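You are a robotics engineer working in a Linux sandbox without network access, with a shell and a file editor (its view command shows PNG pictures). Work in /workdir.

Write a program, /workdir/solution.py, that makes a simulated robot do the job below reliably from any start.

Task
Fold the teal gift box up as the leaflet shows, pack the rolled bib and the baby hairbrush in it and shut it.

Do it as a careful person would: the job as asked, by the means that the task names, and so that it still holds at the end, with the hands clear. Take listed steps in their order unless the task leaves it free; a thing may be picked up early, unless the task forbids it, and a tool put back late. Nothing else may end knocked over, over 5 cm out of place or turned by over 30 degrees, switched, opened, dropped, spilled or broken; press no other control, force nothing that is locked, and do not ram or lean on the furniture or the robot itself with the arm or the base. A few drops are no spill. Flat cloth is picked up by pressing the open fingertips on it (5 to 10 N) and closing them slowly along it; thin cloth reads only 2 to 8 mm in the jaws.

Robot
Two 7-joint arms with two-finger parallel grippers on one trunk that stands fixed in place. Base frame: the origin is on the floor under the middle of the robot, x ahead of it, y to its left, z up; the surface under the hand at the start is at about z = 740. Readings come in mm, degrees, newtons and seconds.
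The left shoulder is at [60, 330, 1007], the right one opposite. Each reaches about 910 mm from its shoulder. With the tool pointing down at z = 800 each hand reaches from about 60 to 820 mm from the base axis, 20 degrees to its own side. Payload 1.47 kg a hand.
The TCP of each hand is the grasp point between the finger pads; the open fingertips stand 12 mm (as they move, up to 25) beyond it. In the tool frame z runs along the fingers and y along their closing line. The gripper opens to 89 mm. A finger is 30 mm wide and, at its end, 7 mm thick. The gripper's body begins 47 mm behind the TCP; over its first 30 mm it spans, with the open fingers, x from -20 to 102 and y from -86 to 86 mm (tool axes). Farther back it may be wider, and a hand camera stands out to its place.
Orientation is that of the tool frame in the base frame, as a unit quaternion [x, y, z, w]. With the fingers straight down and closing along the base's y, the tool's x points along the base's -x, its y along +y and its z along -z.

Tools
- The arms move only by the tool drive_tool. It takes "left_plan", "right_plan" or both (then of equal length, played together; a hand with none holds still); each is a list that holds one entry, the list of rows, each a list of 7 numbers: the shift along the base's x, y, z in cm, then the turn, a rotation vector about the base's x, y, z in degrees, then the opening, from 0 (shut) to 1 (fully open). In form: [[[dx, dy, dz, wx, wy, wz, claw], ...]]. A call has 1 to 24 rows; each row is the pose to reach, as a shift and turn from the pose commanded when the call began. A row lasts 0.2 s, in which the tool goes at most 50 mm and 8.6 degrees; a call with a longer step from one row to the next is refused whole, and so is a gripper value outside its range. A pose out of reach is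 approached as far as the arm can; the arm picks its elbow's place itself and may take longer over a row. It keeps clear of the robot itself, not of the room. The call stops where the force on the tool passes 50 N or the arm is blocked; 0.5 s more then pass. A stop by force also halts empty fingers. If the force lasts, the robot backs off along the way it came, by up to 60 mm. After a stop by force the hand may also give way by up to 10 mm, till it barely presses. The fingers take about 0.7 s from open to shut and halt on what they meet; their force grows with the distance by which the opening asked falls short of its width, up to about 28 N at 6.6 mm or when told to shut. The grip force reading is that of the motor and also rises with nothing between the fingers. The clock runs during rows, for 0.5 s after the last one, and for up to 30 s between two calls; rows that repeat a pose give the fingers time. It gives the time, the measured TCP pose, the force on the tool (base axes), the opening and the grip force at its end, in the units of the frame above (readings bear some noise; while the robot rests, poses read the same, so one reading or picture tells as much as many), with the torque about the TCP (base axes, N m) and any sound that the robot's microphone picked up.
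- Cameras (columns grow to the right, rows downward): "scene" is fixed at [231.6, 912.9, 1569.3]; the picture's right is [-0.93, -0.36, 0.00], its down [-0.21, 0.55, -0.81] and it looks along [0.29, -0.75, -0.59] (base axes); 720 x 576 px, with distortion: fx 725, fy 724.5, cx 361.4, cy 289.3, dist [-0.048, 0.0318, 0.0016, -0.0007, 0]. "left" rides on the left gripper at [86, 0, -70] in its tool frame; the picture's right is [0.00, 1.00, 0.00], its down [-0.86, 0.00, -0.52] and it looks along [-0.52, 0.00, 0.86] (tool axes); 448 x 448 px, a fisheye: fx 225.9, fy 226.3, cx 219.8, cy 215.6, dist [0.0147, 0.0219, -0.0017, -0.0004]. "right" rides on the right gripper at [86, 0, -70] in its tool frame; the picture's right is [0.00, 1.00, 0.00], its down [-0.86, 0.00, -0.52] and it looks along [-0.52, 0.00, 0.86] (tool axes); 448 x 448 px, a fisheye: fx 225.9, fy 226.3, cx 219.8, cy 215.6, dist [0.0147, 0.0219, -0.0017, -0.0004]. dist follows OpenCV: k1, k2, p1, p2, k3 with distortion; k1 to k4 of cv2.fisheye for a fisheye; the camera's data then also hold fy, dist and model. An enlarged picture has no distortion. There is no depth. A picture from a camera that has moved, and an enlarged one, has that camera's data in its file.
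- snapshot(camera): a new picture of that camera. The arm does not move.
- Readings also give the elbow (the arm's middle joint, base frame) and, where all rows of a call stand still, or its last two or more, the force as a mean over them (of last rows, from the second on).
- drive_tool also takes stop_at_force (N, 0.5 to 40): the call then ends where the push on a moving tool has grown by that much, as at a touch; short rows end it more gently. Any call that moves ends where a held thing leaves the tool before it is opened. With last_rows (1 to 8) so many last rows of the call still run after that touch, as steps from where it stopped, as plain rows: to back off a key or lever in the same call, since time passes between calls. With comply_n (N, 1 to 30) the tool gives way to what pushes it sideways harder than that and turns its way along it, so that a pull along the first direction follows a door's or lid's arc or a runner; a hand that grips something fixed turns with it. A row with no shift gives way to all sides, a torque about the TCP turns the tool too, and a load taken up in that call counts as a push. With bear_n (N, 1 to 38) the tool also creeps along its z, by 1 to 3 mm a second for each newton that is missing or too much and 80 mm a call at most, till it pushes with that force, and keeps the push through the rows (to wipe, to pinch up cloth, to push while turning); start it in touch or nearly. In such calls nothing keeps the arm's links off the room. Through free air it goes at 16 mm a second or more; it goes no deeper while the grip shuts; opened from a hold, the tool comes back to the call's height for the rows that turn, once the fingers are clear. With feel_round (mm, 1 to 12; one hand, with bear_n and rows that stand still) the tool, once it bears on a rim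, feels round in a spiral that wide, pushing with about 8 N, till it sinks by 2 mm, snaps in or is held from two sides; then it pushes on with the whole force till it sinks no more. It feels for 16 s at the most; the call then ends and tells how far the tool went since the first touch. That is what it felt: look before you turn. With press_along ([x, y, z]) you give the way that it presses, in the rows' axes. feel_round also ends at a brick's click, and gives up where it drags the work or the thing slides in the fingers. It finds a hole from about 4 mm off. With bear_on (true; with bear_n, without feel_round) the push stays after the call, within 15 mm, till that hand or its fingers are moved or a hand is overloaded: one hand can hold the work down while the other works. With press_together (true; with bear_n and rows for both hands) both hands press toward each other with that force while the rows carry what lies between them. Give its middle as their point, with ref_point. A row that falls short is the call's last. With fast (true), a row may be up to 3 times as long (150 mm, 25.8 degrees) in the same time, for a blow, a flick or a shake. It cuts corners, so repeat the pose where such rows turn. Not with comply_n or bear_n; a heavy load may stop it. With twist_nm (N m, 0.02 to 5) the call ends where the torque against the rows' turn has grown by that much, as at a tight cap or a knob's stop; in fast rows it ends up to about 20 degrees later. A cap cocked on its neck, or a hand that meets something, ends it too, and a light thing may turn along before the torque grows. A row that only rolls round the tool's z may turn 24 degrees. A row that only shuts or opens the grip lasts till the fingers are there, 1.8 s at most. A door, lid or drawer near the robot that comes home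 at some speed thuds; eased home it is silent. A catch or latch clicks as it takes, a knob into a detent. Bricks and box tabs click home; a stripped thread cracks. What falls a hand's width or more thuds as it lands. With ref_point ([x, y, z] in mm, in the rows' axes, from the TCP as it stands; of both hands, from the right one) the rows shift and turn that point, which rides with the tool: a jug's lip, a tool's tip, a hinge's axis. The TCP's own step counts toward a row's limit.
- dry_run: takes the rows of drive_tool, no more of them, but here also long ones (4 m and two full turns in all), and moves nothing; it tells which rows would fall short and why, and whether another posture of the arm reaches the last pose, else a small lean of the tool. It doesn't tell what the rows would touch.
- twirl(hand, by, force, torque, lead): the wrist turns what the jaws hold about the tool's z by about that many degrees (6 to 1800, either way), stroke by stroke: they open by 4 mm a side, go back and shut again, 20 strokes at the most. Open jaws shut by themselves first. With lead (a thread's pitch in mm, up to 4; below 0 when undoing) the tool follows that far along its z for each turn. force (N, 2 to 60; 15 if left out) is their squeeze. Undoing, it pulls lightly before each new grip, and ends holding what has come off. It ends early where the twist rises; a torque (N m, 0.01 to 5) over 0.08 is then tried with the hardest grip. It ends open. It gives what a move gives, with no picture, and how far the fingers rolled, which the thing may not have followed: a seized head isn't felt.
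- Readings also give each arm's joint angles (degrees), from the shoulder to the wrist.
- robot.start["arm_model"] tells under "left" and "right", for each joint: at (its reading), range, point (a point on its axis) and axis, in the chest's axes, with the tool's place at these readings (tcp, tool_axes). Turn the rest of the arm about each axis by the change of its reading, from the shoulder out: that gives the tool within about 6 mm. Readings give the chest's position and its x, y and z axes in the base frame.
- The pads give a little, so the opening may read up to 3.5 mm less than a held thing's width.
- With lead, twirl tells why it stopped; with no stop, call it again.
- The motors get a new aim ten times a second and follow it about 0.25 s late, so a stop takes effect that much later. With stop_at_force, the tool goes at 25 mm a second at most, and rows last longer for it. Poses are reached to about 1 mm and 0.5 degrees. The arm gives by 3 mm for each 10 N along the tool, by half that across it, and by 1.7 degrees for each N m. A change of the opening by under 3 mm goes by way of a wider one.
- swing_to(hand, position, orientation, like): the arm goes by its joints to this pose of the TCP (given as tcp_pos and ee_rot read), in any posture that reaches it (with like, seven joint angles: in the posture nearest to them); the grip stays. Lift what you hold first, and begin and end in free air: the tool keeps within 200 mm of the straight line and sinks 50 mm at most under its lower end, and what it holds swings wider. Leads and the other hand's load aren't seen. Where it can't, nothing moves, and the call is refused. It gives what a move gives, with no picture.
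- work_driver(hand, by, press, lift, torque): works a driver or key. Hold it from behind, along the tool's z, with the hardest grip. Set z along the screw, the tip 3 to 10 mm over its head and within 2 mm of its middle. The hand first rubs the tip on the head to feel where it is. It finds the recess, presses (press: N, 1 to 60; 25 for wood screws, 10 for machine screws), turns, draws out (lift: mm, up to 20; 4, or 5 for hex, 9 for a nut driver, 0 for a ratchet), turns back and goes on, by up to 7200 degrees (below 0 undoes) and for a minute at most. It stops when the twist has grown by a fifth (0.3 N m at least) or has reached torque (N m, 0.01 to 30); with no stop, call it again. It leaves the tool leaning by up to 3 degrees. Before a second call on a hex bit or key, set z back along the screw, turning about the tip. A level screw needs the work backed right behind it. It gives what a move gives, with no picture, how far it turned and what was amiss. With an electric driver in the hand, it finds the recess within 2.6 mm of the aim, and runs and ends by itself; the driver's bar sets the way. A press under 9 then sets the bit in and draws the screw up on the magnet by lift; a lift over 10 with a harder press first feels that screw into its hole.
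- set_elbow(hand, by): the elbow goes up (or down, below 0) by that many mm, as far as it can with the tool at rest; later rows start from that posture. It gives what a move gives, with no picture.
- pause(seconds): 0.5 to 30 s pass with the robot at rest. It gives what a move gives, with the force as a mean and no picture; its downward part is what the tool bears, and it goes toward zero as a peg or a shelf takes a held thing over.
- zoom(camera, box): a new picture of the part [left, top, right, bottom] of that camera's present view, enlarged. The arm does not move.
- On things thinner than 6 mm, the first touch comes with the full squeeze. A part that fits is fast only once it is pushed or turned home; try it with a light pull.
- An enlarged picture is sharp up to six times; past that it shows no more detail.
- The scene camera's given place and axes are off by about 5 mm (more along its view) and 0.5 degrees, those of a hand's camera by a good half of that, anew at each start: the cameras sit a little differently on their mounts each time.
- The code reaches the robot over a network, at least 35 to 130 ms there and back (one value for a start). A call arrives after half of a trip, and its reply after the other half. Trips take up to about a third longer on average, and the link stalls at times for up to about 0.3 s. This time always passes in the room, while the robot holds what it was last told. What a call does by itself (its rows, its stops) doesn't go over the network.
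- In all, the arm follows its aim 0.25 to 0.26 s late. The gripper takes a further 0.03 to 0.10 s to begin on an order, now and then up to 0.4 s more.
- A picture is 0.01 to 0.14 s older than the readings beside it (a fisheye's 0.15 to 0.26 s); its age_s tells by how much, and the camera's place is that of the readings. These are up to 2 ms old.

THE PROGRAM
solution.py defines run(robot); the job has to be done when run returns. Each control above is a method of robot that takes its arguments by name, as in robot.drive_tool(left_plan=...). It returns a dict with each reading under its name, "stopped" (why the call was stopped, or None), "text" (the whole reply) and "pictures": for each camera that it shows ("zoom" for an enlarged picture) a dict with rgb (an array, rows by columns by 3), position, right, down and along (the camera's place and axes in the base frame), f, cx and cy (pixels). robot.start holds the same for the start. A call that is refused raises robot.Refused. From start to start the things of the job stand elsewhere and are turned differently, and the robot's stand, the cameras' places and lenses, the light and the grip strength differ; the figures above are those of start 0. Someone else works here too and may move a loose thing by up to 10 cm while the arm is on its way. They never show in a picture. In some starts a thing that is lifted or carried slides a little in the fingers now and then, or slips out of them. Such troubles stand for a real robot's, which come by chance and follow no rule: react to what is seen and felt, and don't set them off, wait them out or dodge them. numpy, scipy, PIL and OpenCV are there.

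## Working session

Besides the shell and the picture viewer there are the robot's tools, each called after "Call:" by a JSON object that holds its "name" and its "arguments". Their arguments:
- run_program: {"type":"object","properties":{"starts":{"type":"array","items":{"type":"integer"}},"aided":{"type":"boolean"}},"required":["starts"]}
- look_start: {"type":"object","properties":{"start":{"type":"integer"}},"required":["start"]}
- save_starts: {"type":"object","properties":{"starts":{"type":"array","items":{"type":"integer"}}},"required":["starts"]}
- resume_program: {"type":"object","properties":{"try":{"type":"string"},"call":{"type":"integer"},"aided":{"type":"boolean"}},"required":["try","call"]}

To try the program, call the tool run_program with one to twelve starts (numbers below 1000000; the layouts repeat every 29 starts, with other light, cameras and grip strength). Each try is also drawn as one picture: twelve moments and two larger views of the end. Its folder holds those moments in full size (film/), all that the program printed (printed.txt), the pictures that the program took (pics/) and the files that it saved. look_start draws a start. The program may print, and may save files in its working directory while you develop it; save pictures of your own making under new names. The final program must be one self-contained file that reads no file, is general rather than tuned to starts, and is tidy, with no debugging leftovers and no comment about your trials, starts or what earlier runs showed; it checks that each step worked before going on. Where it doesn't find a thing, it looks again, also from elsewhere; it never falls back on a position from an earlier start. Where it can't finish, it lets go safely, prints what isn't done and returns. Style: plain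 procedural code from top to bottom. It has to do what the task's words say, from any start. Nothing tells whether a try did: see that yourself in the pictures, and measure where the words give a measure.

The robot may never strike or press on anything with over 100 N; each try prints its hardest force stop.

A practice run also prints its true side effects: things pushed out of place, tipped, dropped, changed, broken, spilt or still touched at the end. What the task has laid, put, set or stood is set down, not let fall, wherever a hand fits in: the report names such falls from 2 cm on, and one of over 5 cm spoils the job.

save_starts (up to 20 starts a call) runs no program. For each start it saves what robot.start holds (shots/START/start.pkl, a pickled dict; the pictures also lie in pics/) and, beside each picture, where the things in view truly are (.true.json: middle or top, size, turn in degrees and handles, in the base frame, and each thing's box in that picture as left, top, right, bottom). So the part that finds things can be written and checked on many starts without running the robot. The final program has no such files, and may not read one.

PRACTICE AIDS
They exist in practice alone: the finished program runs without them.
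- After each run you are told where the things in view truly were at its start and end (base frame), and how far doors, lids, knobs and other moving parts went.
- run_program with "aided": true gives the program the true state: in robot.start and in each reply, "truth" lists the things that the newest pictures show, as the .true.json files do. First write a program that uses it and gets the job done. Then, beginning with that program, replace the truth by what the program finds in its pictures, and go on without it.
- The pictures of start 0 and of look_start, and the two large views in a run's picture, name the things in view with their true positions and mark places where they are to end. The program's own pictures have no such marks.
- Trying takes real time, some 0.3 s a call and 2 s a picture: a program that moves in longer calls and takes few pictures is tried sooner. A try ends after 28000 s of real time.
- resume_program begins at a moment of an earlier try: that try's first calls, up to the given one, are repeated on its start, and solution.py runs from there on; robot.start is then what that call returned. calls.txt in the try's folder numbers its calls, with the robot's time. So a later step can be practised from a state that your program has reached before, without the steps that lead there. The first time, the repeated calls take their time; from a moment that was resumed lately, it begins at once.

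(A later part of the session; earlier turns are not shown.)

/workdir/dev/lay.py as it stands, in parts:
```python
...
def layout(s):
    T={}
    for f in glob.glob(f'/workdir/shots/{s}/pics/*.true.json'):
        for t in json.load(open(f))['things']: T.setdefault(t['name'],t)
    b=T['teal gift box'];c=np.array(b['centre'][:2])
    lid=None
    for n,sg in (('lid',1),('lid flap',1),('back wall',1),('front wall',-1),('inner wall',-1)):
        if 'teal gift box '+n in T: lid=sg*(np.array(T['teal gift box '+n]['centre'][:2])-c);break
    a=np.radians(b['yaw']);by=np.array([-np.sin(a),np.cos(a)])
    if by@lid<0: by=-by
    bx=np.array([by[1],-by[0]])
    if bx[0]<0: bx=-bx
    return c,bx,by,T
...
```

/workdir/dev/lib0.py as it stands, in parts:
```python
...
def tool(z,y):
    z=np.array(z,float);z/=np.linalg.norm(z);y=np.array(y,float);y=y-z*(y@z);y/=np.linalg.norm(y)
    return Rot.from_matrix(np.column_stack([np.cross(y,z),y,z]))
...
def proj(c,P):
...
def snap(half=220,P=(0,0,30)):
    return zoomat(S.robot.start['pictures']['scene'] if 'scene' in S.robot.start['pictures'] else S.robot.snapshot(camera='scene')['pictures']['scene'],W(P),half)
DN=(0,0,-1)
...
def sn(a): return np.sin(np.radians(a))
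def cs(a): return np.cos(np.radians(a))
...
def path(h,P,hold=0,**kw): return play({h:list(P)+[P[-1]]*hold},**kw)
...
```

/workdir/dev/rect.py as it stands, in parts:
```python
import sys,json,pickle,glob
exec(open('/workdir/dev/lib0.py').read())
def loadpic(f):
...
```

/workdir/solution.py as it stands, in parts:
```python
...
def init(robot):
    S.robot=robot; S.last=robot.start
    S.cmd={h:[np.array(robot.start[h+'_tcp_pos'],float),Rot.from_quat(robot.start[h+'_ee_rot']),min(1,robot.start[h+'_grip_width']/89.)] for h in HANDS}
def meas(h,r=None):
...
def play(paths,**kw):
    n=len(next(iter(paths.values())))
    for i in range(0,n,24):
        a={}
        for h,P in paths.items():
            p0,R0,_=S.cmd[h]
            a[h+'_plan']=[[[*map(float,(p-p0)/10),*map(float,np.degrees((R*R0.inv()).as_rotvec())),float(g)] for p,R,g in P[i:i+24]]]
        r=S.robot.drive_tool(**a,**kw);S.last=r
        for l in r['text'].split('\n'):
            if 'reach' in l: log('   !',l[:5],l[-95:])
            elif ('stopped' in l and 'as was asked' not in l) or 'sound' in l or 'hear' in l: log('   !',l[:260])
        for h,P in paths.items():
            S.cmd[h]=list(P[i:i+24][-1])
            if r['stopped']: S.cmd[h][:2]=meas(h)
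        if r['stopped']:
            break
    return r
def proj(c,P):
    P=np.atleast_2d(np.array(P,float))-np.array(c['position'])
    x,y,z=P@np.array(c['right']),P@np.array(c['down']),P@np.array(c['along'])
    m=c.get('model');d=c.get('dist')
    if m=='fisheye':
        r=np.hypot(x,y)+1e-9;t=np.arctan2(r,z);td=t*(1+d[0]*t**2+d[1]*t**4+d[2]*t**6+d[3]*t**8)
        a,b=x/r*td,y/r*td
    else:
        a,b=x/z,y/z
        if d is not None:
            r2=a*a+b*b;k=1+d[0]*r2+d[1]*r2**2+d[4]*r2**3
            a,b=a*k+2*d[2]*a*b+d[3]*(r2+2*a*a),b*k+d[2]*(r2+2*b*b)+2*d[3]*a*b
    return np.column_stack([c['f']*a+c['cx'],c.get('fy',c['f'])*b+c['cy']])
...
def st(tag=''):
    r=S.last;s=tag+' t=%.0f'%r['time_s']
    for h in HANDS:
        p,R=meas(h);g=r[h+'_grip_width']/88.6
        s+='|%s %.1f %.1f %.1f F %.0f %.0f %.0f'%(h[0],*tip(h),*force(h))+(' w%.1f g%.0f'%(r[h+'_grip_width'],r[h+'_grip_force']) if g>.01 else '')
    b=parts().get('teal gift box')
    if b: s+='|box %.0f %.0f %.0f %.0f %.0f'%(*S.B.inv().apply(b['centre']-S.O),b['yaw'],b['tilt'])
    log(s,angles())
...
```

```bash
cd /workdir && python3 - <<'E'
import re
s=open('dev/lay.py').read()
s=s.replace("if by@lid<0: by=-by","if lid is not None and by@lid<0: by=-by")
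open('dev/lay.py','w').write(s)
E
python3 dev/lay.py; python3 -c "
import json,glob
for s in (5,):
  for f in glob.glob(f'shots/{s}/pics/*.true.json'):
    print(f,[t['name'] for t in json.load(open(f))['things']])
"
```

```text
 0 c  609 -131 yaw   -7 m+1 | farside F 721 L 847 | base F 584 L 717 | lid F 698 L 631 | farwing L 759 flap 605| bib   57  421 brush   54 -276
 1 c  597  -26 yaw   25 m+1 | farside F 767 L 734 | base F 617 L 644 | lid F 663 L 485 | farwing L 580 flap 408| bib  297  252 brush -113 -305
 2 c  585 -206 yaw    8 m+1 | farside F 689 L 848 | base F 539 L 750 | lid F 592 L 601 | farwing L 700 flap 529| bib   27  420 brush -148 -242
 3 c  564   55 yaw    2 m-1 | farside F 711 L 756 | base F 574 L 634 | lid F 687 L 530 | farwing L 655 flap 497| bib  -81 -251 brush   27  402
 4 c  600  -15 yaw  -15 m+1 | farside F 738 L 785 | base F 625 L 641 | lid F 780 L 611 | farwing L 748 flap 623| bib -118  304 brush   20 -317
 5 c  625  -52 yaw   22 m+1 | farside F 779 L 776 | base F 630 L 682 | lid F 675 L 528 | farwing L 625 flap 454| bib  315  180 brush   41 -450
 6 c  615  -50 yaw   25 m+1 | farside F 772 L 760 | base F 622 L 673 | lid F 659 L 511 | farwing L 602 flap 431| bib  164  340 brush -229 -319
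 7 c  470  -46 yaw  -22 m+1 | farside F 594 L 699 | base F 499 L 556 | lid F 675 L 521 | farwing L 658 flap 535| bib  -63  376 brush  260  -67
 8 c  615    3 yaw   30 m+1 | farside F 797 L 730 | base F 647 L 644 | lid F 681 L 480 | farwing L 571 flap 399| bib  157  361 brush -207 -257
 9 c  488   12 yaw  -31 m+1 | farside F 616 L 683 | base F 548 L 533 | lid F 739 L 551 | farwing L 687 flap 594| bib -190  312 brush  246 -268
10 c  603 -116 yaw    7 m+1 | farside F 730 L 813 | base F 584 L 703 | lid F 663 L 575 | farwing L 688 flap 521| bib   66  416 brush  -16 -298
11 c  617  -91 yaw   18 m+1 | farside F 756 L 794 | base F 606 L 698 | lid F 655 L 546 | farwing L 645 flap 474| bib  341  238 brush  -28 -329
12 c  503  -10 yaw   37 m+1 | farside F 696 L 616 | base F 546 L 558 | lid F 578 L 370 | farwing L 432 flap 266| bib  196  320 brush  -85 -310
13 c  569  -77 yaw  -17 m+1 | farside F 685 L 793 | base F 568 L 652 | lid F 721 L 607 | farwing L 743 flap 611| bib -103  377 brush   83 -254
14 c  543 -193 yaw    4 m+1 | farside F 650 L 814 | base F 502 L 712 | lid F 577 L 570 | farwing L 675 flap 505| bib   72  401 brush  132 -324
15 c  554   -5 yaw    8 m-1 | farside F 735 L 711 | base F 597 L 591 | lid F 708 L 483 | farwing L 607 flap 450| bib  -94 -282 brush   90  393
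16 c  584 -109 yaw   17 m+1 | farside F 718 L 776 | base F 569 L 684 | lid F 622 L 527 | farwing L 623 flap 452| bib  292  246 brush   10 -334
17 c  610 -130 yaw    7 m+1 | farside F 732 L 827 | base F 585 L 717 | lid F 660 L 587 | farwing L 699 flap 531| bib  -13  386 brush  -34 -380
18 c  621  -75 yaw    5 m+1 | farside F 759 L 811 | base F 616 L 692 | lid F 708 L 581 | farwing L 702 flap 541| bib -106  468 brush   -8 -312
19 c  567  -27 yaw  -10 m+1 | farside F 711 L 759 | base F 591 L 620 | lid F 737 L 565 | farwing L 700 flap 564| bib  -52  460 brush   -3 -280
20 c  616  114 yaw   14 m-1 | farside F 746 L 811 | base F 596 L 712 | lid F 653 L 566 | farwing L 668 flap 498| bib  -59 -302 brush  118  404
21 c  578  -95 yaw  -16 m+1 | farside F 690 L 810 | base F 569 L 670 | lid F 715 L 619 | farwing L 754 flap 617| bib -129  413 brush  147 -219
22 c  546  -85 yaw   -9 m+1 | farside F 672 L 771 | base F 544 L 639 | lid F 681 L 561 | farwing L 692 flap 545| bib -199  372 brush  178 -299
23 c  489  -84 yaw   35 m+1 | farside F 644 L 642 | base F 495 L 596 | lid F 516 L 402 | farwing L 447 flap 290| bib  266  295 brush   49 -287
24 c  585   66 yaw    5 m-1 | farside F 729 L 776 | base F 588 L 658 | lid F 687 L 544 | farwing L 665 flap 504| bib  202 -272 brush   90  462
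25 c  514   16 yaw  -12 m+1 | farside F 678 L 693 | base F 571 L 552 | lid F 734 L 510 | farwing L 646 flap 520| bib   71  393 brush  251 -287
26 c  546 -109 yaw    2 m+1 | farside F 675 L 770 | base F 534 L 655 | lid F 638 L 535 | farwing L 653 flap 490| bib  143  363 brush  101 -242
27 c  597   54 yaw  -27 m+1 | farside F 741 L 754 | base F 660 L 604 | lid F 843 L 635 | farwing L 771 flap 681| bib -244  247 brush  206 -187
28 c  534  -51 yaw    2 m+1 | farside F 686 L 728 | base F 550 L 608 | lid F 669 L 501 | farwing L 625 flap 467| bib  -57  436 brush  141 -311
shots/5/pics/000_scene.true.json ['teal gift box', 'rolled bib', 'teal gift box inside', 'baby hairbrush', 'thumb nut', 'thumb nut', 'thumb nut', 'thumb nut', 'guide rail']
shots/5/pics/000_right.true.json ['teal gift box', 'rolled bib', 'teal gift box inside', 'baby hairbrush', 'thumb nut', 'thumb nut', 'thumb nut', 'thumb nut', 'guide rail']
shots/5/pics/000_left.true.json ['teal gift box', 'rolled bib', 'teal gift box inside', 'baby hairbrush', 'thumb nut', 'thumb nut', 'thumb nut', 'thumb nut', 'guide rail']
```

```bash
cd /workdir && cat dev/rect.py && cat > tmp/a.py <<'E'
import sys;sys.path.insert(0,'/workdir/dev')
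import pickle,numpy as np,cv2
from lib0 import proj
from lay import layout
tiles=[]
for s in range(29):
    st=pickle.load(open(f'/workdir/shots/{s}/start.pkl','rb'))
    c=st['pictures']['scene']
    sc=4.0
    ys=np.arange(600,-600,-sc);xs=np.arange(1050,200,-sc)
    Y,X=np.meshgrid(ys,xs)
    P=np.stack([X,Y,X*0+740],-1).reshape(-1,3)
    uv=proj(c,P).reshape(*X.shape,2).astype(np.float32)
    im=cv2.remap(c['rgb'],uv[...,0],uv[...,1],cv2.INTER_LINEAR).copy()
    for sy in (330,-330):
        cv2.circle(im,(int((600-sy)/sc),int((1050-60)/sc)),int(700/sc),(255,0,0),1)
    cv2.putText(im,str(s),(3,15),0,.5,(255,255,0),2)
    tiles.append(im)
tiles.append(tiles[0]*0)
M=np.vstack([np.hstack(tiles[i:i+5]) for i in range(0,30,5)])
cv2.imwrite('/workdir/tmp/a.png',M[...,::-1]);print(M.shape)
E
python3 tmp/a.py
```

```text
import sys,json,pickle,glob
exec(open('/workdir/dev/lib0.py').read())
def loadpic(f):
    c=json.load(open(f.replace('.png','.json')));c['rgb']=cv2.imread(f);return c
def rectify(c,O,U,V,ur,vr,s,grid=10,gain=1):
    u=np.arange(ur[0],ur[1],1/s);v=np.arange(vr[1],vr[0],-1/s)
    uu,vv=np.meshgrid(u,v)
    P=np.array(O)+uu.reshape(-1,1)*np.array(U)+vv.reshape(-1,1)*np.array(V)
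    q=proj(c,P).astype(np.float32).reshape(*uu.shape,2)
    im=cv2.remap(c['rgb'],q[...,0],q[...,1],cv2.INTER_LINEAR)
    if gain!=1: im=(255*(im/255.)**gain).astype(np.uint8)
    if grid:
        ov=im.copy()
        for a in range(int(np.ceil(ur[0]/grid))*grid,int(ur[1]),grid):
            x=int((a-ur[0])*s);cv2.line(ov,(x,0),(x,im.shape[0]),(0,0,255) if a%(5*grid)==0 else (255,255,0),1)
        for a in range(int(np.ceil(vr[0]/grid))*grid,int(vr[1]),grid):
            y=int((vr[1]-a)*s);cv2.line(ov,(0,y),(im.shape[1],y),(0,0,255) if a%(5*grid)==0 else (255,255,0),1)
        im=cv2.addWeighted(im,.7,ov,.3,0)
        for a in range(int(np.ceil(ur[0]/grid/5))*grid*5,int(ur[1]),grid*5):cv2.putText(im,str(a),(int((a-ur[0])*s),12),0,.45,(0,0,255),1)
        for a in range(int(np.ceil(vr[0]/grid/5))*grid*5,int(vr[1]),grid*5):cv2.putText(im,str(a),(0,int((vr[1]-a)*s)),0,.45,(0,0,255),1)
    return im
(1278, 1500, 3)
```

View /workdir/tmp/a.png

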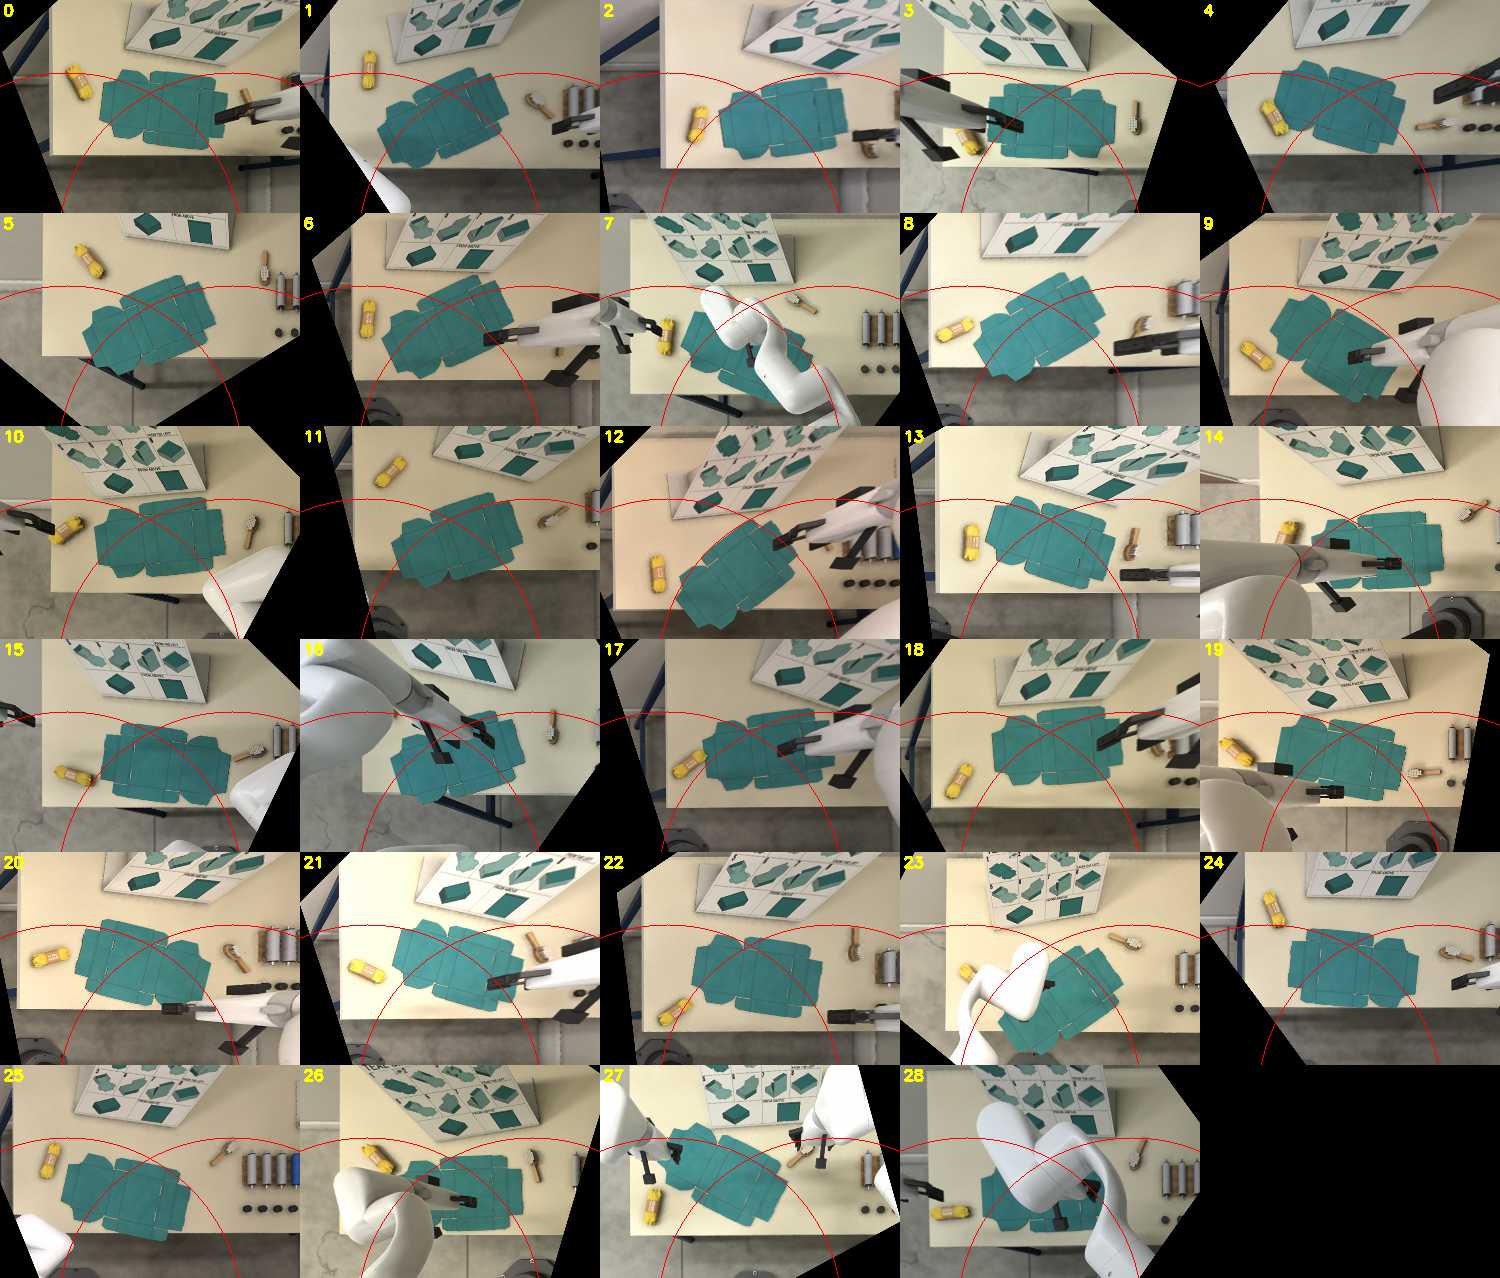

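```bash
cd /workdir
cat > dev/kin.py <<'E'
import numpy as np,pickle
from scipy.spatial.transform import Rotation as Rot
def fk(m,q):
    R=np.eye(3);t=np.zeros(3);pts=[];axs=[]
    for a,p,d in zip(np.array(m['axis']),np.array(m['point']),np.radians(np.array(q)-m['at'])):
        pts.append(R@p+t);axs.append(R@a)
        Q=Rot.from_rotvec(a/np.linalg.norm(a)*d).as_matrix()
        t=t+R@(p-Q@p);R=R@Q
    return R@m['tcp']+t+[0,0,1007],R@np.array(m['tool_axes']).T,np.array(pts)+[0,0,1007],np.array(axs)
def ik(m,p,R,q0,rest=None,it=200):
    q=np.array(q0,float);lo,hi=np.array(m['range']).T
    for i in range(it):
        t,M,P,A=fk(m,q)
        e=np.r_[p-t,200*Rot.from_matrix(R.as_matrix()@M.T).as_rotvec()]
        J=np.vstack([np.cross(A,t-P).T,200*A.T])
        Ji=J.T@np.linalg.inv(J@J.T+100*np.eye(6))
        d=Ji@e
        if i<it-30: d+=(np.eye(7)-Ji@J)@np.radians(np.array([0,0,-q[2],0,-.3*q[4],0,0]))*.1
        d*=min(1,.3/(abs(d).max()+1e-9))
        q=np.clip(q+np.degrees(d),lo,hi)
    t,M,P,A=fk(m,q)
    return q,np.linalg.norm(e),np.linalg.norm(P[4]-P[0])
E
cat > tmp/a.py <<'E'
import sys;sys.path.insert(0,'/workdir/dev')
from kin import *
from lib0 import tool,sn,cs
M=pickle.load(open('/workdir/shots/0/start.pkl','rb'))['arm_model']
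def T(h,tip,z,x):
    z=np.array(z,float);z/=np.linalg.norm(z);y=np.cross(z,x);R=tool(z,y)
    q,e,d=ik(M[h],np.array(tip)-24.5*z,R,[30,0,0,100,0,80,0],it=120)
    print(h,tip,np.round(z,2),x,'q',np.round(q),'err %.1f wrist %.0f'%(e,d))
for xb in (430,590):
  for yb in (-130,20):
    print(xb,yb)
    T('right',[xb+160,yb,740],[0,sn(25),-cs(25)],[0,-1,0])
    T('left',[xb,yb,743],[0,-sn(25),-cs(25)],[0,1,0])
    T('right',[xb-160,yb,740],[0,sn(25),-cs(25)],[0,-1,0])
    T('right',[xb,yb+200,743],[0,sn(30),-cs(30)],[-1,0,0])
    T('left',[xb+147,yb+215,740],[0,-sn(25),-cs(25)],[0,1,0])
E
python3 tmp/a.py
```

```text
430 -130
right [590, -130, 740] [ 0.   0.4 -0.9] [0, -1, 0] q [  6.  33.   8. 111.  36.  36.  74.] err 0.0 wrist 469
left [430, -130, 743] [ 0.  -0.4 -0.9] [0, 1, 0] q [ 37.  32.  13. 117.  38.  17. 102.] err 0.0 wrist 445
right [270, -130, 740] [ 0.   0.4 -0.9] [0, -1, 0] q [ 42.  -8.  -2. 168.  83.  19.  51.] err 0.0 wrist 199
right [430, 70, 743] [ 0.   0.5 -0.9] [-1, 0, 0] q [   5.   32.   39.  129.   32.    8. -175.] err 0.0 wrist 393
left [577, 85, 740] [ 0.  -0.4 -0.9] [0, 1, 0] q [ 11.  33.   8. 111.  37.  33.  77.] err 0.0 wrist 466
430 20
right [590, 20, 740] [ 0.   0.4 -0.9] [0, -1, 0] q [20. 41.  9. 99. 31. 33. 91.] err 0.0 wrist 511
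left [430, 20, 743] [ 0.  -0.4 -0.9] [0, 1, 0] q [ 29.  19.   8. 135.  57.  21.  73.] err 0.0 wrist 367
right [270, 20, 740] [ 0.   0.4 -0.9] [0, -1, 0] q [ 60.   9.   2. 148.  90.  11.  64.] err 0.0 wrist 301
right [430, 220, 743] [ 0.   0.5 -0.9] [-1, 0, 0] q [  35.   42.   21.  105.   25.   13. -155.] err 0.0 wrist 492
left [577, 235, 740] [ 0.  -0.4 -0.9] [0, 1, 0] q [ -4.  30.   7. 116.  35.  40.  63.] err 0.0 wrist 449
590 -130
right [750, -130, 740] [ 0.   0.4 -0.9] [0, -1, 0] q [ 5. 63.  7. 57. 22. 58. 86.] err 0.0 wrist 621
left [590, -130, 743] [ 0.  -0.4 -0.9] [0, 1, 0] q [ 30.  50.   8.  83.  25.  35. 105.] err 0.0 wrist 562
right [430, -130, 740] [ 0.   0.4 -0.9] [0, -1, 0] q [ 17.  13.   5. 143.  58.  27.  59.] err 0.0 wrist 328
right [590, 70, 743] [ 0.   0.5 -0.9] [-1, 0, 0] q [  15.   45.   20.   96.   27.   29. -175.] err 0.0 wrist 524
left [737, 85, 740] [ 0.  -0.4 -0.9] [0, 1, 0] q [ 9. 62.  7. 60. 23. 55. 89.] err 0.0 wrist 616
590 20
right [750, 20, 740] [ 0.   0.4 -0.9] [0, -1, 0] q [ 15.  81.  20.  27.   5.  64. 105.] err 4.3 wrist 648
left [590, 20, 743] [ 0.  -0.4 -0.9] [0, 1, 0] q [ 17.  38.   9. 103.  33.  33.  86.] err 0.0 wrist 497
right [430, 20, 740] [ 0.   0.4 -0.9] [0, -1, 0] q [ 31.  22.  10. 130.  54.  19.  79.] err 0.0 wrist 386
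right [590, 220, 743] [ 0.   0.5 -0.9] [-1, 0, 0] q [  35.   61.   10.   66.   24.   37. -159.] err 0.0 wrist 604
left [737, 235, 740] [ 0.  -0.4 -0.9] [0, 1, 0] q [-4. 58.  6. 66. 23. 59. 77.] err 0.0 wrist 603
```

```bash
cd /workdir && ls runs/017_start0 runs/018_start0; cat runs/017_start0/log.txt; cut -c1-200 runs/017_start0/calls.txt | head -20; cat runs/018_start0/log.txt | head -20
```

```text
runs/017_start0:
calls.txt
film
film.png
log.txt
printed.txt
solution.py

runs/018_start0:
calls.txt
film
film.png
log.txt
printed.txt
solution.py
held t=17|l 14.0 27.4 8.6 F -9 6 30|r -160.5 -20.6 5.8 F 0 -0 1|box 5 -2 1 -7 0 
in t=19|l 14.1 27.3 8.7 F -8 4 30|r -150.9 -21.1 6.0 F 0 1 -0|box 5 -2 1 -7 0 
in t=20|l 15.0 27.2 8.6 F -6 3 29|r -149.5 -21.1 6.1 F -4 -1 2|box 5 -2 1 -7 0 
in t=21|l 16.7 27.1 8.7 F -2 1 27|r -146.8 -21.8 6.1 F -8 -2 3|box 8 -3 1 -7 0 
in t=22|l 18.9 27.9 8.8 F 2 1 25|r -143.6 -21.7 6.2 F -11 -3 2|box 10 -2 1 -6 0 
in t=24|l 21.0 29.2 9.1 F 5 1 25|r -140.0 -22.1 5.9 F -13 -3 3|box 13 -1 1 -5 0 
in t=25|l 22.9 30.8 8.7 F 7 2 23|r -136.4 -22.2 5.6 F -15 -4 2|box 16 -0 1 -4 0 
in t=26|l 24.3 31.9 8.6 F 9 2 23|r -133.0 -22.5 5.6 F -17 -4 3|box 19 1 1 -4 0 
in t=27|l 25.2 33.5 8.5 F 11 4 23|r -127.9 -23.3 5.7 F -18 -6 1|box 23 4 1 -2 0 
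a20 t=29|l 25.4 33.5 8.5 F 11 4 22|r -124.3 -22.9 23.2 F -16 -6 2|box 23 4 1 -2 0 ls=20
a40 t=30|l 25.4 33.5 8.5 F 10 4 23|r -112.4 -22.2 41.3 F -10 -4 5|box 24 4 1 -2 0 ls=44
a60 t=32|l 24.1 33.0 8.9 F 8 5 24|r -96.3 -20.9 54.2 F 0 1 0|box 22 3 1 -2 0 ls=24
1 5.7 s swing_to
2 11.1 s swing_to
3 13.0 s drive_tool
4 14.2 s drive_tool
5 15.4 s drive_tool
6 17.4 s drive_tool
7 18.9 s drive_tool
8 20.1 s drive_tool
9 21.2 s drive_tool
10 22.4 s drive_tool
11 23.5 s drive_tool
12 24.7 s drive_tool
13 25.8 s drive_tool
14 27.0 s drive_tool
15 28.6 s drive_tool
16 30.1 s drive_tool
17 31.7 s drive_tool
low t=32|l 1.8 28.8 8.6 F 5 3 24|r -158.5 -19.8 10.4 F -0 1 0|box -3 -1 1 -2 0 ls=14
75 t=36|l 4.6 29.9 8.8 F 11 3 23|r -108.0 -20.0 50.1 F -5 -4 18|box 2 1 1 -1 0 ls=83
off t=37|l 3.4 29.5 8.7 F 8 3 24|r -139.9 -18.8 40.6 F -1 -0 0|box 1 0 1 -1 0 ls=46
```

```bash
cd /workdir && cat > dev/lib1.py <<'E'
import numpy as np, time, pickle, cv2, builtins
from scipy.spatial.transform import Rotation as Rot
np.set_printoptions(precision=1, suppress=True, linewidth=200)
HANDS=('left','right')
class S: pass
def log(*a):
    with open('log.txt','a') as f: builtins.print(*a,file=f)
def sn(a): return np.sin(np.radians(a))
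def cs(a): return np.cos(np.radians(a))
def V(*a): return np.array(a,float)
X,Y,K=np.eye(3)
def meas(h):
    return V(*S.last[h+'_tcp_pos']),Rot.from_quat(S.last[h+'_ee_rot'])
def sync(*hs):
    for h in hs: S.cmd[h][:2]=meas(h)
def init(robot):
    S.robot=robot; S.last=robot.start
    S.cmd={h:[*meas(h),min(1,max(0,robot.start[h+'_grip_width']/88.6))] for h in HANDS}
    for h in HANDS:
        if S.cmd[h][2]<.05: S.cmd[h][2]=0
    S.parts={}
    frame()
    S.F,S.L=('right','left') if S.A[1,1]>0 else ('left','right')
def parts():
    for t in S.last.get('truth',[]): S.parts[t['name'].replace('teal gift box ','')]=t
    return S.parts
def frame():
    P=parts();t=P['teal gift box'];S.O=V(*t['centre'][:2],740.)
    by=Rot.from_euler('z',t['yaw'],degrees=True).apply(Y);bx=np.cross(by,K)
    S.A=np.column_stack([bx*np.sign(bx[0]),by,K])
def W(p): return S.O+S.A@V(*p)
def B(p): return S.A.T@(V(*p)-S.O)
def tipz(w): return np.sqrt(55**2-(w/2-8.6)**2)-30.0
def pose(tip,z,x,w=0):
    z=S.A@V(*z);z/=np.linalg.norm(z);x=S.A@V(*x);x=x-z*(x@z);x/=np.linalg.norm(x)
    return (W(tip)-z*tipz(w),Rot.from_matrix(np.column_stack([x,np.cross(z,x),z])),w/88.6)
def lean(d,a): return -K*cs(a)-V(*d)*sn(a)
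def rows(a,targets,step=45,rstep=8):
    out=[]
    for b in targets:
        w=(b[1]*a[1].inv()).as_rotvec()
        n=max(1,int(np.ceil(np.linalg.norm(b[0]-a[0])/step-1e-6)),int(np.ceil(np.degrees(np.linalg.norm(w))/rstep-1e-6)))
        out+=[(a[0]+(b[0]-a[0])*t,Rot.from_rotvec(w*t)*a[1],b[2]) for t in np.arange(1,n+1)/n];a=b
    return out
def plan(h,P):
    p0,R0,_=S.cmd[h]
    return [[[*map(float,(p-p0)/10),*map(float,np.degrees((R*R0.inv()).as_rotvec())),float(min(1,g))] for p,R,g in P]]
def go(tg,step=45,rstep=8,hold=0,**kw):
    P={h:rows(S.cmd[h],t if isinstance(t,list) else [t],step,rstep) for h,t in tg.items()}
    n=max(map(len,P.values()))+hold
    P={h:p+[p[-1]]*(n-len(p)) for h,p in P.items()}
    for i in range(0,n,24):
        r=S.robot.drive_tool(**{h+'_plan':plan(h,p[i:i+24]) for h,p in P.items()},**kw);S.last=r
        for l in r['text'].split('\n'):
            if 'reach' in l: log('   !',l[:5],l[-110:])
            elif ('stopped' in l and 'as was asked' not in l) or 'sound' in l or 'hear' in l: log('   !',l[:260])
        for h,p in P.items():
            S.cmd[h]=list(p[i:i+24][-1])
            if r['stopped']: sync(h)
        if r['stopped']: break
    return r
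def off(p,d,w=None): return (p[0]+S.A@V(*d),p[1],p[2] if w is None else w/88.6)
def swing(h,p,like=None):
    kw={} if like is None else dict(like=list(map(float,like)))
    S.last=S.robot.swing_to(hand=h,position=list(map(float,p[0])),orientation=list(map(float,p[1].as_quat())),**kw)
    S.cmd[h][:2]=p[:2]
def pause(t): S.last=S.robot.pause(seconds=t)
def tip(h):
    p,R=meas(h);return B(p+R.apply([0,0,tipz(S.last[h+'_grip_width'])]))
def force(h): return S.A.T@V(*S.last[h+'_force'])
def angles():
    return ' '.join('%s=%.0f'%(''.join(w[0] for w in k.split()) if k!='lid' else 'lid',t['now']) for k,t in sorted(parts().items()) if 'now' in t and abs(t['now'])>1.5)
def ang(n): return parts()[n]['now']
def st(tag='',hs=None):
    r=S.last;s=tag+' t%.0f'%r['time_s']
    for h in hs or (S.F,S.L):
        s+='|%s %.1f %.1f %.1f F %.0f %.0f %.0f'%('F' if h==S.F else 'L',*tip(h),*force(h))+(' w%.1f g%.0f'%(r[h+'_grip_width'],r[h+'_grip_force']) if r[h+'_grip_width']>1 else '')
    b=parts().get('teal gift box')
    s+='|box %.0f %.0f %.0f y%.0f t%.0f'%(*B(b['centre']),b['yaw'],b['tilt'])
    log(s,angles())
def proj(c,P):
    P=np.atleast_2d(np.array(P,float))-np.array(c['position'])
    x,y,z=P@np.array(c['right']),P@np.array(c['down']),P@np.array(c['along'])
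    m=c.get('model');d=c.get('dist')
    if m=='fisheye':
        r=np.hypot(x,y)+1e-9;t=np.arctan2(r,z);td=t*(1+d[0]*t**2+d[1]*t**4+d[2]*t**6+d[3]*t**8)
        a,b=x/r*td,y/r*td
    else:
        a,b=x/z,y/z
        if d is not None:
            r2=a*a+b*b;k=1+d[0]*r2+d[1]*r2**2+d[4]*r2**3
            a,b=a*k+2*d[2]*a*b+d[3]*(r2+2*a*a),b*k+d[2]*(r2+2*b*b)+2*d[3]*a*b
    return np.column_stack([c['f']*a+c['cx'],c.get('fy',c['f'])*b+c['cy']])
def snap(half=170,P=(0,0,30)):
    if not hasattr(S,'scene'): S.scene=S.robot.start['pictures'].get('scene') or S.robot.snapshot(camera='scene')['pictures']['scene']
    c=S.scene;P=W(P)
    u,v=proj(c,P)[0];s=c['f']*half/np.linalg.norm(P-c['position']);H,Wd=c['rgb'].shape[:2]
    return S.robot.zoom(camera='scene',box=[int(max(0,u-s*Wd/H)),int(max(0,v-s)),int(min(Wd,u+s*Wd/H)),int(min(H,v+s))])
E
cat > dev/e.py <<'E'
def run(robot):
    init(robot);F,L=S.F,S.L
    S.O=V(580,-100,740);S.A=np.eye(3)
    go({L:off(S.cmd[L],(0,100,0),0),F:off(S.cmd[F],(0,-50,0),0)})
    swing(L,pose((0,60,120),lean(Y,25),Y),[30,45,8,90,25,35,105])
    swing(F,pose((0,-220,120),lean(-Y,25),-Y),[10,35,8,110,30,35,75])
    import re
    first=True
    for lname,lz,lx in (('a25',lean(Y,25),Y),('b30 cam+x',lean(Y,30),X),('b40 cam+x',lean(Y,40),X),('c35',lean(Y,35),-Y)):
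        go({L:pose((0,0,60),lz,lx)})
        log(lname,'joints',S.last[L+'_joint angles'])
        for fname,fz,fx in (('a25',lean(-Y,25),-Y),('a10',lean(-Y,10),-Y),('b25-x',lean(-Y,25),-X),('b25+x',lean(-Y,25),X),('c30',lean(-Y,30),Y),('v-y',-K,-Y)):
            out=[]
            for d in (V(0,-1,0),V(-1,0,0),V(1,0,0),V(-.7,-.7,0)):
                ds=np.arange(200,-1,-10)
                P=[pose((d[0]*200,-200,80),fz,fx)]+[pose(d*s+K*80,fz,fx) for s in ds]
                r=robot.dry_run(**{F+'_plan':plan(F,P)})
                if first: log(r['text']);log({k:v for k,v in r.items() if k!='text'});first=False
                m=re.findall(r'row (\d+): ([^;)]*)',r['text'])
                m=[(int(a),b) for a,b in m]
                out.append('%s'%([(int(ds[max(0,a-2)]),b[-22:]) for a,b in m[:1]]))
            log('  ',fname,*out)
E
cat dev/lib1.py dev/e.py > solution.py
```

```text
(no output)
```

Call:
{"name": "run_program", "arguments": {"starts": [0], "aided": true}}

```text
start 0: the program ran to its end; ended at 24 s after 103 calls; force stops 0; side effects: none; picture: runs/020_start0/film.png
truly, at the start (base frame, mm): teal gift box middle [609.0, -131.0, 741.0], turned -7.0 degrees; rolled bib middle [717.0, 280.0, 753.0], turned 29.0 degrees; teal gift box inside top [609.0, -130.0, 743.0], turned -7.0 degrees; baby hairbrush middle [629.0, -412.0, 752.0], turned 24.0 degrees; teal gift box left front ear middle [475.0, -218.0, 741.0], turned to -0.0 degrees (shut 90.0, open 0.0); teal gift box inner wall middle [590.0, -293.0, 741.0], turned to -0.0 degrees (shut 90.0, open 0.0); teal gift box wall top middle [593.0, -264.0, 741.0], turned to -0.0 degrees (shut 90.0, open 0.0); teal gift box front wall middle [597.0, -234.0, 741.0],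 turned to -0.0 degrees (shut 90.0, open 0.0); teal gift box left lid wing middle [522.0, 85.0, 741.0], turned to 0.0 degrees (shut 90.0, open 0.0); teal gift box left back ear middle [499.0, -15.0, 741.0], turned to 0.0 degrees (shut 90.0, open 0.0); teal gift box left side middle [487.0, -117.0, 741.0], turned to 0.0 degrees (shut 90.0, open 0.0); teal gift box lid middle [633.0, 68.0, 741.0], turned to 0.0 degrees (shut 90.0, open 0.0); thumb nut middle [525.0, -560.0, 748.0], turned 90.0 degrees; teal gift box back wall middle [622.0, -29.0, 741.0], turned to -0.0 degrees (shut 90.0, open 0.0); teal gift box right front ear middle [719.0, -248.0, 741.0], turned to -0.0 degrees (shut 90.0, open 0.0); teal gift box lid flap middle [644.0, 161.0, 741.0], turned to 0.0 degrees (shut 90.0, open 0.0)
truly, at the end (base frame, mm): teal gift box middle [609.0, -131.0, 741.0], turned -7.0 degrees; rolled bib middle [717.0, 280.0, 753.0], turned 29.0 degrees; teal gift box inside top [609.0, -130.0, 743.0], turned -7.0 degrees; baby hairbrush middle [629.0, -412.0, 752.0], turned 24.0 degrees; teal gift box back wall middle [622.0, -29.0, 741.0], turned to -0.0 degrees (shut 90.0, open 0.0); teal gift box left side middle [487.0, -117.0, 741.0], turned to 0.0 degrees (shut 90.0, open 0.0); teal gift box left back ear middle [499.0, -15.0, 741.0], turned to 0.0 degrees (shut 90.0, open 0.0); teal gift box inner wall middle [590.0, -293.0, 741.0], turned to -0.0 degrees (shut 90.0, open 0.0); teal gift box wall top middle [593.0, -264.0, 741.0], turned to -0.0 degrees (shut 90.0, open 0.0); teal gift box front wall middle [597.0, -234.0, 741.0], turned to -0.0 degrees (shut 90.0, open 0.0); teal gift box right side middle [731.0, -146.0, 741.0], turned to 0.0 degrees (shut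 90.0, open 0.0); teal gift box lid middle [633.0, 68.0, 741.0], turned to 0.0 degrees (shut 90.0, open 0.0); teal gift box right back ear middle [744.0, -44.0, 741.0], turned to 0.0 degrees (shut 90.0, open 0.0); teal gift box left front ear middle [475.0, -218.0, 741.0], turned to -0.0 degrees (shut 90.0, open 0.0); teal gift box left lid wing middle [522.0, 85.0, 741.0], turned to 0.0 degrees (shut 90.0, open 0.0); teal gift box right front ear middle [719.0, -248.0, 741.0], turned to -0.0 degrees (shut 90.0, open 0.0)
truly, parts that move: teal gift box left front ear turns from 90 (shut) to 0 (open) degrees: -0 at the start, -0 to -0 on the way, -0 at the end; teal gift box inner wall turns from 90 (shut) to 0 (open) degrees: -0 at the start, -0 to -0 on the way, -0 at the end; teal gift box wall top turns from 90 (shut) to 0 (open) degrees: -0 at the start, -0 to -0 on the way, -0 at the end; teal gift box front wall turns from 90 (shut) to 0 (open) degrees: -0 at the start, -0 to -0 on the way, -0 at the end; teal gift box left lid wing turns from 90 (shut) to 0 (open) degrees: 0 at the start, 0 to 0 on the way, 0 at the end; teal gift box left back ear turns from 90 (shut) to 0 (open) degrees: 0 at the start, 0 to 0 on the way, 0 at the end; teal gift box left side turns from 90 (shut) to 0 (open) degrees: 0 at the start, 0 to 0 on the way, 0 at the end; teal gift box lid turns from 90 (shut) to 0 (open) degrees: 0 at the start, 0 to 0 on the way, 0 at the end
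```

```bash
cd /workdir && cut -c1-600 runs/020_start0/log.txt
```

```text
a25 joints [23.2, 40.0, 13.8, 91.5, 20.3, 37.4, 107.8]
every row is in reach
{'stopped': None, 'every row is in reach': '', 'truth': [{'name': 'teal gift box', 'centre': [609.0, -131.0, 741.0], 'size': [193.0, 153.0, 3.0], 'yaw': -7.0, 'tilt': 0, 'foot_top_z': [740.0, 743.0]}, {'name': 'rolled bib', 'centre': [717.0, 280.0, 753.0], 'size': [131.0, 47.0, 25.0], 'yaw': 29.0, 'tilt': 0, 'foot_top_z': [740.0, 765.0]}, {'name': 'teal gift box inside', 'top': [609.0, -130.0, 743.0], 'size': [166.0, 116.0], 'yaw': -7.0}, {'name': 'baby hairbrush', 'centre': [629.0, -412.0, 752.0], 'size': [136.0, 42.0, 25.0], 'yaw': 24.0, 'tilt': 0, 'foot_top_z': [740.0, 765.0]}, {'name': 'te
   a25 [] [] [(200, 'the arm is stretched')] []
   a10 [] [] [(200, 'the arm is stretched')] []
   b25-x [] [] [(200, ' (1 is at the shoulder')] []
   b25+x [] [] [(200, 'the arm is stretched')] []
   c30 [] [] [(200, 'the arm is stretched')] []
   v-y [] [] [(200, 'the arm is stretched')] []
b30 cam+x joints [3.3, 45.1, 36.6, 95.3, 2.0, 31.1, 26.1]
   a25 [] [] [(200, 'the arm is stretched')] []
   a10 [] [] [(200, 'the arm is stretched')] []
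   b25-x [] [] [(200, ' (1 is at the shoulder')] []
   b25+x [] [] [(200, 'the arm is stretched')] []
   c30 [] [] [(200, 'the arm is stretched')] []
   v-y [] [] [(200, 'the arm is stretched')] []
b40 cam+x joints [-6.6, 49.4, 46.1, 100.2, 7.6, 24.0, 15.8]
   a25 [] [] [(200, 'the arm is stretched')] []
   a10 [] [] [(200, 'the arm is stretched')] []
   b25-x [] [] [(200, ' (1 is at the shoulder')] []
   b25+x [] [] [(200, 'the arm is stretched')] []
   c30 [] [] [(200, 'the arm is stretched')] []
   v-y [] [] [(200, 'the arm is stretched')] []
c35 joints [-13.7, 58.2, 56.8, 96.9, -25.6, 29.8, -49.6]
   a25 [] [] [(200, 'the arm is stretched')] []
   a10 [] [] [(200, 'the arm is stretched')] []
   b25-x [] [] [(200, ' (1 is at the shoulder')] []
   b25+x [] [] [(200, 'the arm is stretched')] []
   c30 [] [] [(200, 'the arm is stretched')] []
   v-y [] [] [(200, 'the arm is stretched')] []
```

```bash
cd /workdir && grep -h -i -E "other|meet|blocked|body" runs/*/log.txt runs/*/printed.txt | cut -c1-260 | sort | uniq | head -20; grep -l dry_run runs/*/solution.py
```

```text
a30 t=30.3 | l [-157.2    0.    24. ] F[-0.6 -0.1 -0.3] w0.1 | r [ -0.4 -19.6   3.3] F[-1.   0.4  0. ] w0.2 box [1.  0.1 1. ] -7.0 0 {} left hand out of reach, approached as far as the arm can: row 4 (row 4: the arm would meet the other arm; short by 5.0 mm an
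a40 t=31.2 | l [-157.2    0.1   23.8] F[-0.8  0.1  0.4] w0.1 | r [ -0.4 -19.6   3.3] F[ 0.2 -1.   0. ] w0.2 box [1.  0.1 1. ] -7.0 0 {} left hand out of reach, approached as far as the arm can: row 2 (row 2: the arm would meet the other arm; short by 5.0 mm an
a50 t=32.2 | l [-157.2    0.1   23.8] F[-0.4  0.5  0.5] w0.1 | r [ -0.4 -19.6   3.3] F[0.4 0.  0.2] w0.2 box [1.  0.1 1. ] -7.0 0 {} left hand out of reach, approached as far as the arm can: row 2 (row 2: the arm would meet the other arm; short by 5.0 mm and 0
a60 t=33.1 | l [-157.2    0.1   23.8] F[-0.4  0.3  0.5] w0.1 | r [ -0.4 -19.6   3.3] F[0.5 0.4 0.4] w0.2 box [1.  0.1 1. ] -7.0 0 {} left hand out of reach, approached as far as the arm can: row 2 (row 2: the arm would meet the other arm; short by 5.0 mm and 0
edge t=22.2 | l [-156.     0.1    0.9] F[ 0.2 -0.5 -0.3] w0.1 | r [ -0.4 -19.6   3.3] F[-0.  -0.5  0.9] w0.2 box [1.  0.1 1. ] -7.0 0 {} left hand out of reach, approached as far as the arm can: row 13 (row 13: the arm would meet the other arm; short by 4.0 mm
gripped t=30|l -216.9 458.4 299.2 F -0 1 0 w89|r -128.5 2.4 13.5 F -1 1 10|box 9 1 1 -6 0  m can: row 2 (row 2: the arm would meet the robot's body; short by 7.0 mm and 6.0 degrees) stops so far: 
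gripped t=50|l -216.9 458.3 299.4 F -0 0 0 w89|r -130.0 1.4 12.7 F 0 0 0|box 12 -1 2 -6 0  m can: row 1 (row 1: the arm would meet the robot's body; short by 4.0 mm and 3.0 degrees) stops so far: 
gripped t=79|l -217.3 458.6 299.8 F -0 1 -0 w89|r -169.4 1.9 5.5 F -23 -4 7|box 12 -1 2 -6 0  m can: row 1 (row 1: the arm would meet the robot's body; short by 8.0 mm and 5.0 degrees) stops so far: 
left hand out of reach, approached as far as the arm can: row 1 (row 1: the arm would meet the other arm; short by 1.0 mm and 4.0 degrees)
runs/020_start0/solution.py
```

```bash
cd /workdir && cat > dev/e.py <<'E'
def run(robot):
    init(robot);F,L=S.F,S.L
    S.O=V(580,-100,740);S.A=np.eye(3)
    go({L:off(S.cmd[L],(0,100,0),0),F:off(S.cmd[F],(0,-50,0),0)})
    swing(L,pose((0,60,120),lean(Y,25),Y),[30,45,8,90,25,35,105])
    swing(F,pose((0,-220,120),lean(-Y,25),-Y),[10,35,8,110,30,35,75])
    for lname,lz,lx in (('a25',lean(Y,25),Y),('b35 cam+x',lean(Y,35),X)):
        go({L:pose((0,0,60),lz,lx)})
        for fname,fz,fx,ds in (('a25',lean(-Y,25),-Y,(V(0,-1,0),V(-1,0,0))),('a10',lean(-Y,10),-Y,(V(0,-1,0),V(-1,0,0))),('v',-K,-Y,(V(0,-1,0),)),('b10-x',lean(-Y,10),-X+Y*-.3,(V(0,-1,0),))):
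            for d in ds:
                go({F:[pose((d[0]*170,-170,80),fz,fx),pose(d*170+K*80,fz,fx)]})
                P=[pose(d*s+K*80,fz,fx) for s in np.arange(160,9,-10)]
                log(lname,fname,d,'dry:',robot.dry_run(**{F+'_plan':plan(F,P),L+'_plan':plan(L,[S.cmd[L]]*len(P))})['text'][:160])
                go({F:P});st('   ');sync(F)
                go({F:[pose(d*170+K*80,fz,fx),pose((d[0]*170,-170,80),fz,fx)]});sync(F)
E
cat dev/lib1.py dev/e.py > solution.py
```

```text
(no output)
```

Call:
{"name": "run_program", "arguments": {"starts": [0], "aided": true}}

```text
start 0: the program ran to its end; ended at 119 s after 53 calls; force stops 0; side effects: none; picture: runs/021_start0/film.png
truly, at the start (base frame, mm): teal gift box middle [609.0, -131.0, 741.0], turned -7.0 degrees; rolled bib middle [717.0, 280.0, 753.0], turned 29.0 degrees; teal gift box inside top [609.0, -130.0, 743.0], turned -7.0 degrees; baby hairbrush middle [629.0, -412.0, 752.0], turned 24.0 degrees; teal gift box left front ear middle [475.0, -218.0, 741.0], turned to -0.0 degrees (shut 90.0, open 0.0); teal gift box inner wall middle [590.0, -293.0, 741.0], turned to -0.0 degrees (shut 90.0, open 0.0); teal gift box wall top middle [593.0, -264.0, 741.0], turned to -0.0 degrees (shut 90.0, open 0.0); teal gift box front wall middle [597.0, -234.0, 741.0], turned to -0.0 degrees (shut 90.0, open 0.0); teal gift box left lid wing middle [522.0, 85.0, 741.0], turned to 0.0 degrees (shut 90.0, open 0.0); teal gift box left back ear middle [499.0, -15.0, 741.0], turned to 0.0 degrees (shut 90.0, open 0.0); teal gift box left side middle [487.0, -117.0, 741.0], turned to 0.0 degrees (shut 90.0, open 0.0); teal gift box lid middle [633.0, 68.0, 741.0], turned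 to 0.0 degrees (shut 90.0, open 0.0); thumb nut middle [525.0, -560.0, 748.0], turned 90.0 degrees; teal gift box back wall middle [622.0, -29.0, 741.0], turned to -0.0 degrees (shut 90.0, open 0.0); teal gift box right front ear middle [719.0, -248.0, 741.0], turned to -0.0 degrees (shut 90.0, open 0.0); teal gift box lid flap middle [644.0, 161.0, 741.0], turned to 0.0 degrees (shut 90.0, open 0.0)
truly, at the end (base frame, mm): teal gift box middle [609.0, -131.0, 741.0], turned -7.0 degrees; rolled bib middle [717.0, 280.0, 753.0], turned 29.0 degrees; teal gift box inside top [609.0, -130.0, 743.0], turned -7.0 degrees; baby hairbrush middle [629.0, -412.0, 752.0], turned 24.0 degrees; teal gift box wall top middle [593.0, -264.0, 741.0], turned to -0.0 degrees (shut 90.0, open 0.0); teal gift box back wall middle [622.0, -29.0, 741.0], turned to -0.0 degrees (shut 90.0, open 0.0); teal gift box inner wall middle [590.0, -293.0, 741.0], turned to -0.0 degrees (shut 90.0, open 0.0); teal gift box front wall middle [597.0, -234.0, 741.0], turned to -0.0 degrees (shut 90.0, open 0.0); teal gift box left side middle [487.0, -117.0, 741.0], turned to 0.0 degrees (shut 90.0, open 0.0); teal gift box left back ear middle [499.0, -15.0, 741.0], turned to 0.0 degrees (shut 90.0, open 0.0); teal gift box left front ear middle [475.0, -218.0, 741.0], turned to -0.0 degrees (shut 90.0, open 0.0); teal gift box right front ear middle [719.0, -248.0, 741.0], turned to -0.0 degrees (shut 90.0, open 0.0); teal gift box right side middle [731.0, -146.0, 741.0], turned to 0.0 degrees (shut 90.0, open 0.0); teal gift box lid middle [633.0, 68.0, 741.0], turned to 0.0 degrees (shut 90.0, open 0.0); teal gift box right back ear middle [744.0, -44.0, 741.0], turned to 0.0 degrees (shut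 90.0, open 0.0); teal gift box left lid wing middle [522.0, 85.0, 741.0], turned to 0.0 degrees (shut 90.0, open 0.0)
truly, parts that move: teal gift box left front ear turns from 90 (shut) to 0 (open) degrees: -0 at the start, -0 to -0 on the way, -0 at the end; teal gift box inner wall turns from 90 (shut) to 0 (open) degrees: -0 at the start, -0 to -0 on the way, -0 at the end; teal gift box wall top turns from 90 (shut) to 0 (open) degrees: -0 at the start, -0 to -0 on the way, -0 at the end; teal gift box front wall turns from 90 (shut) to 0 (open) degrees: -0 at the start, -0 to -0 on the way, -0 at the end; teal gift box left lid wing turns from 90 (shut) to 0 (open) degrees: 0 at the start, 0 to 0 on the way, 0 at the end; teal gift box left back ear turns from 90 (shut) to 0 (open) degrees: 0 at the start, 0 to 0 on the way, 0 at the end; teal gift box left side turns from 90 (shut) to 0 (open) degrees: 0 at the start, 0 to 0 on the way, 0 at the end; teal gift box lid turns from 90 (shut) to 0 (open) degrees: 0 at the start, 0 to 0 on the way, 0 at the end
```

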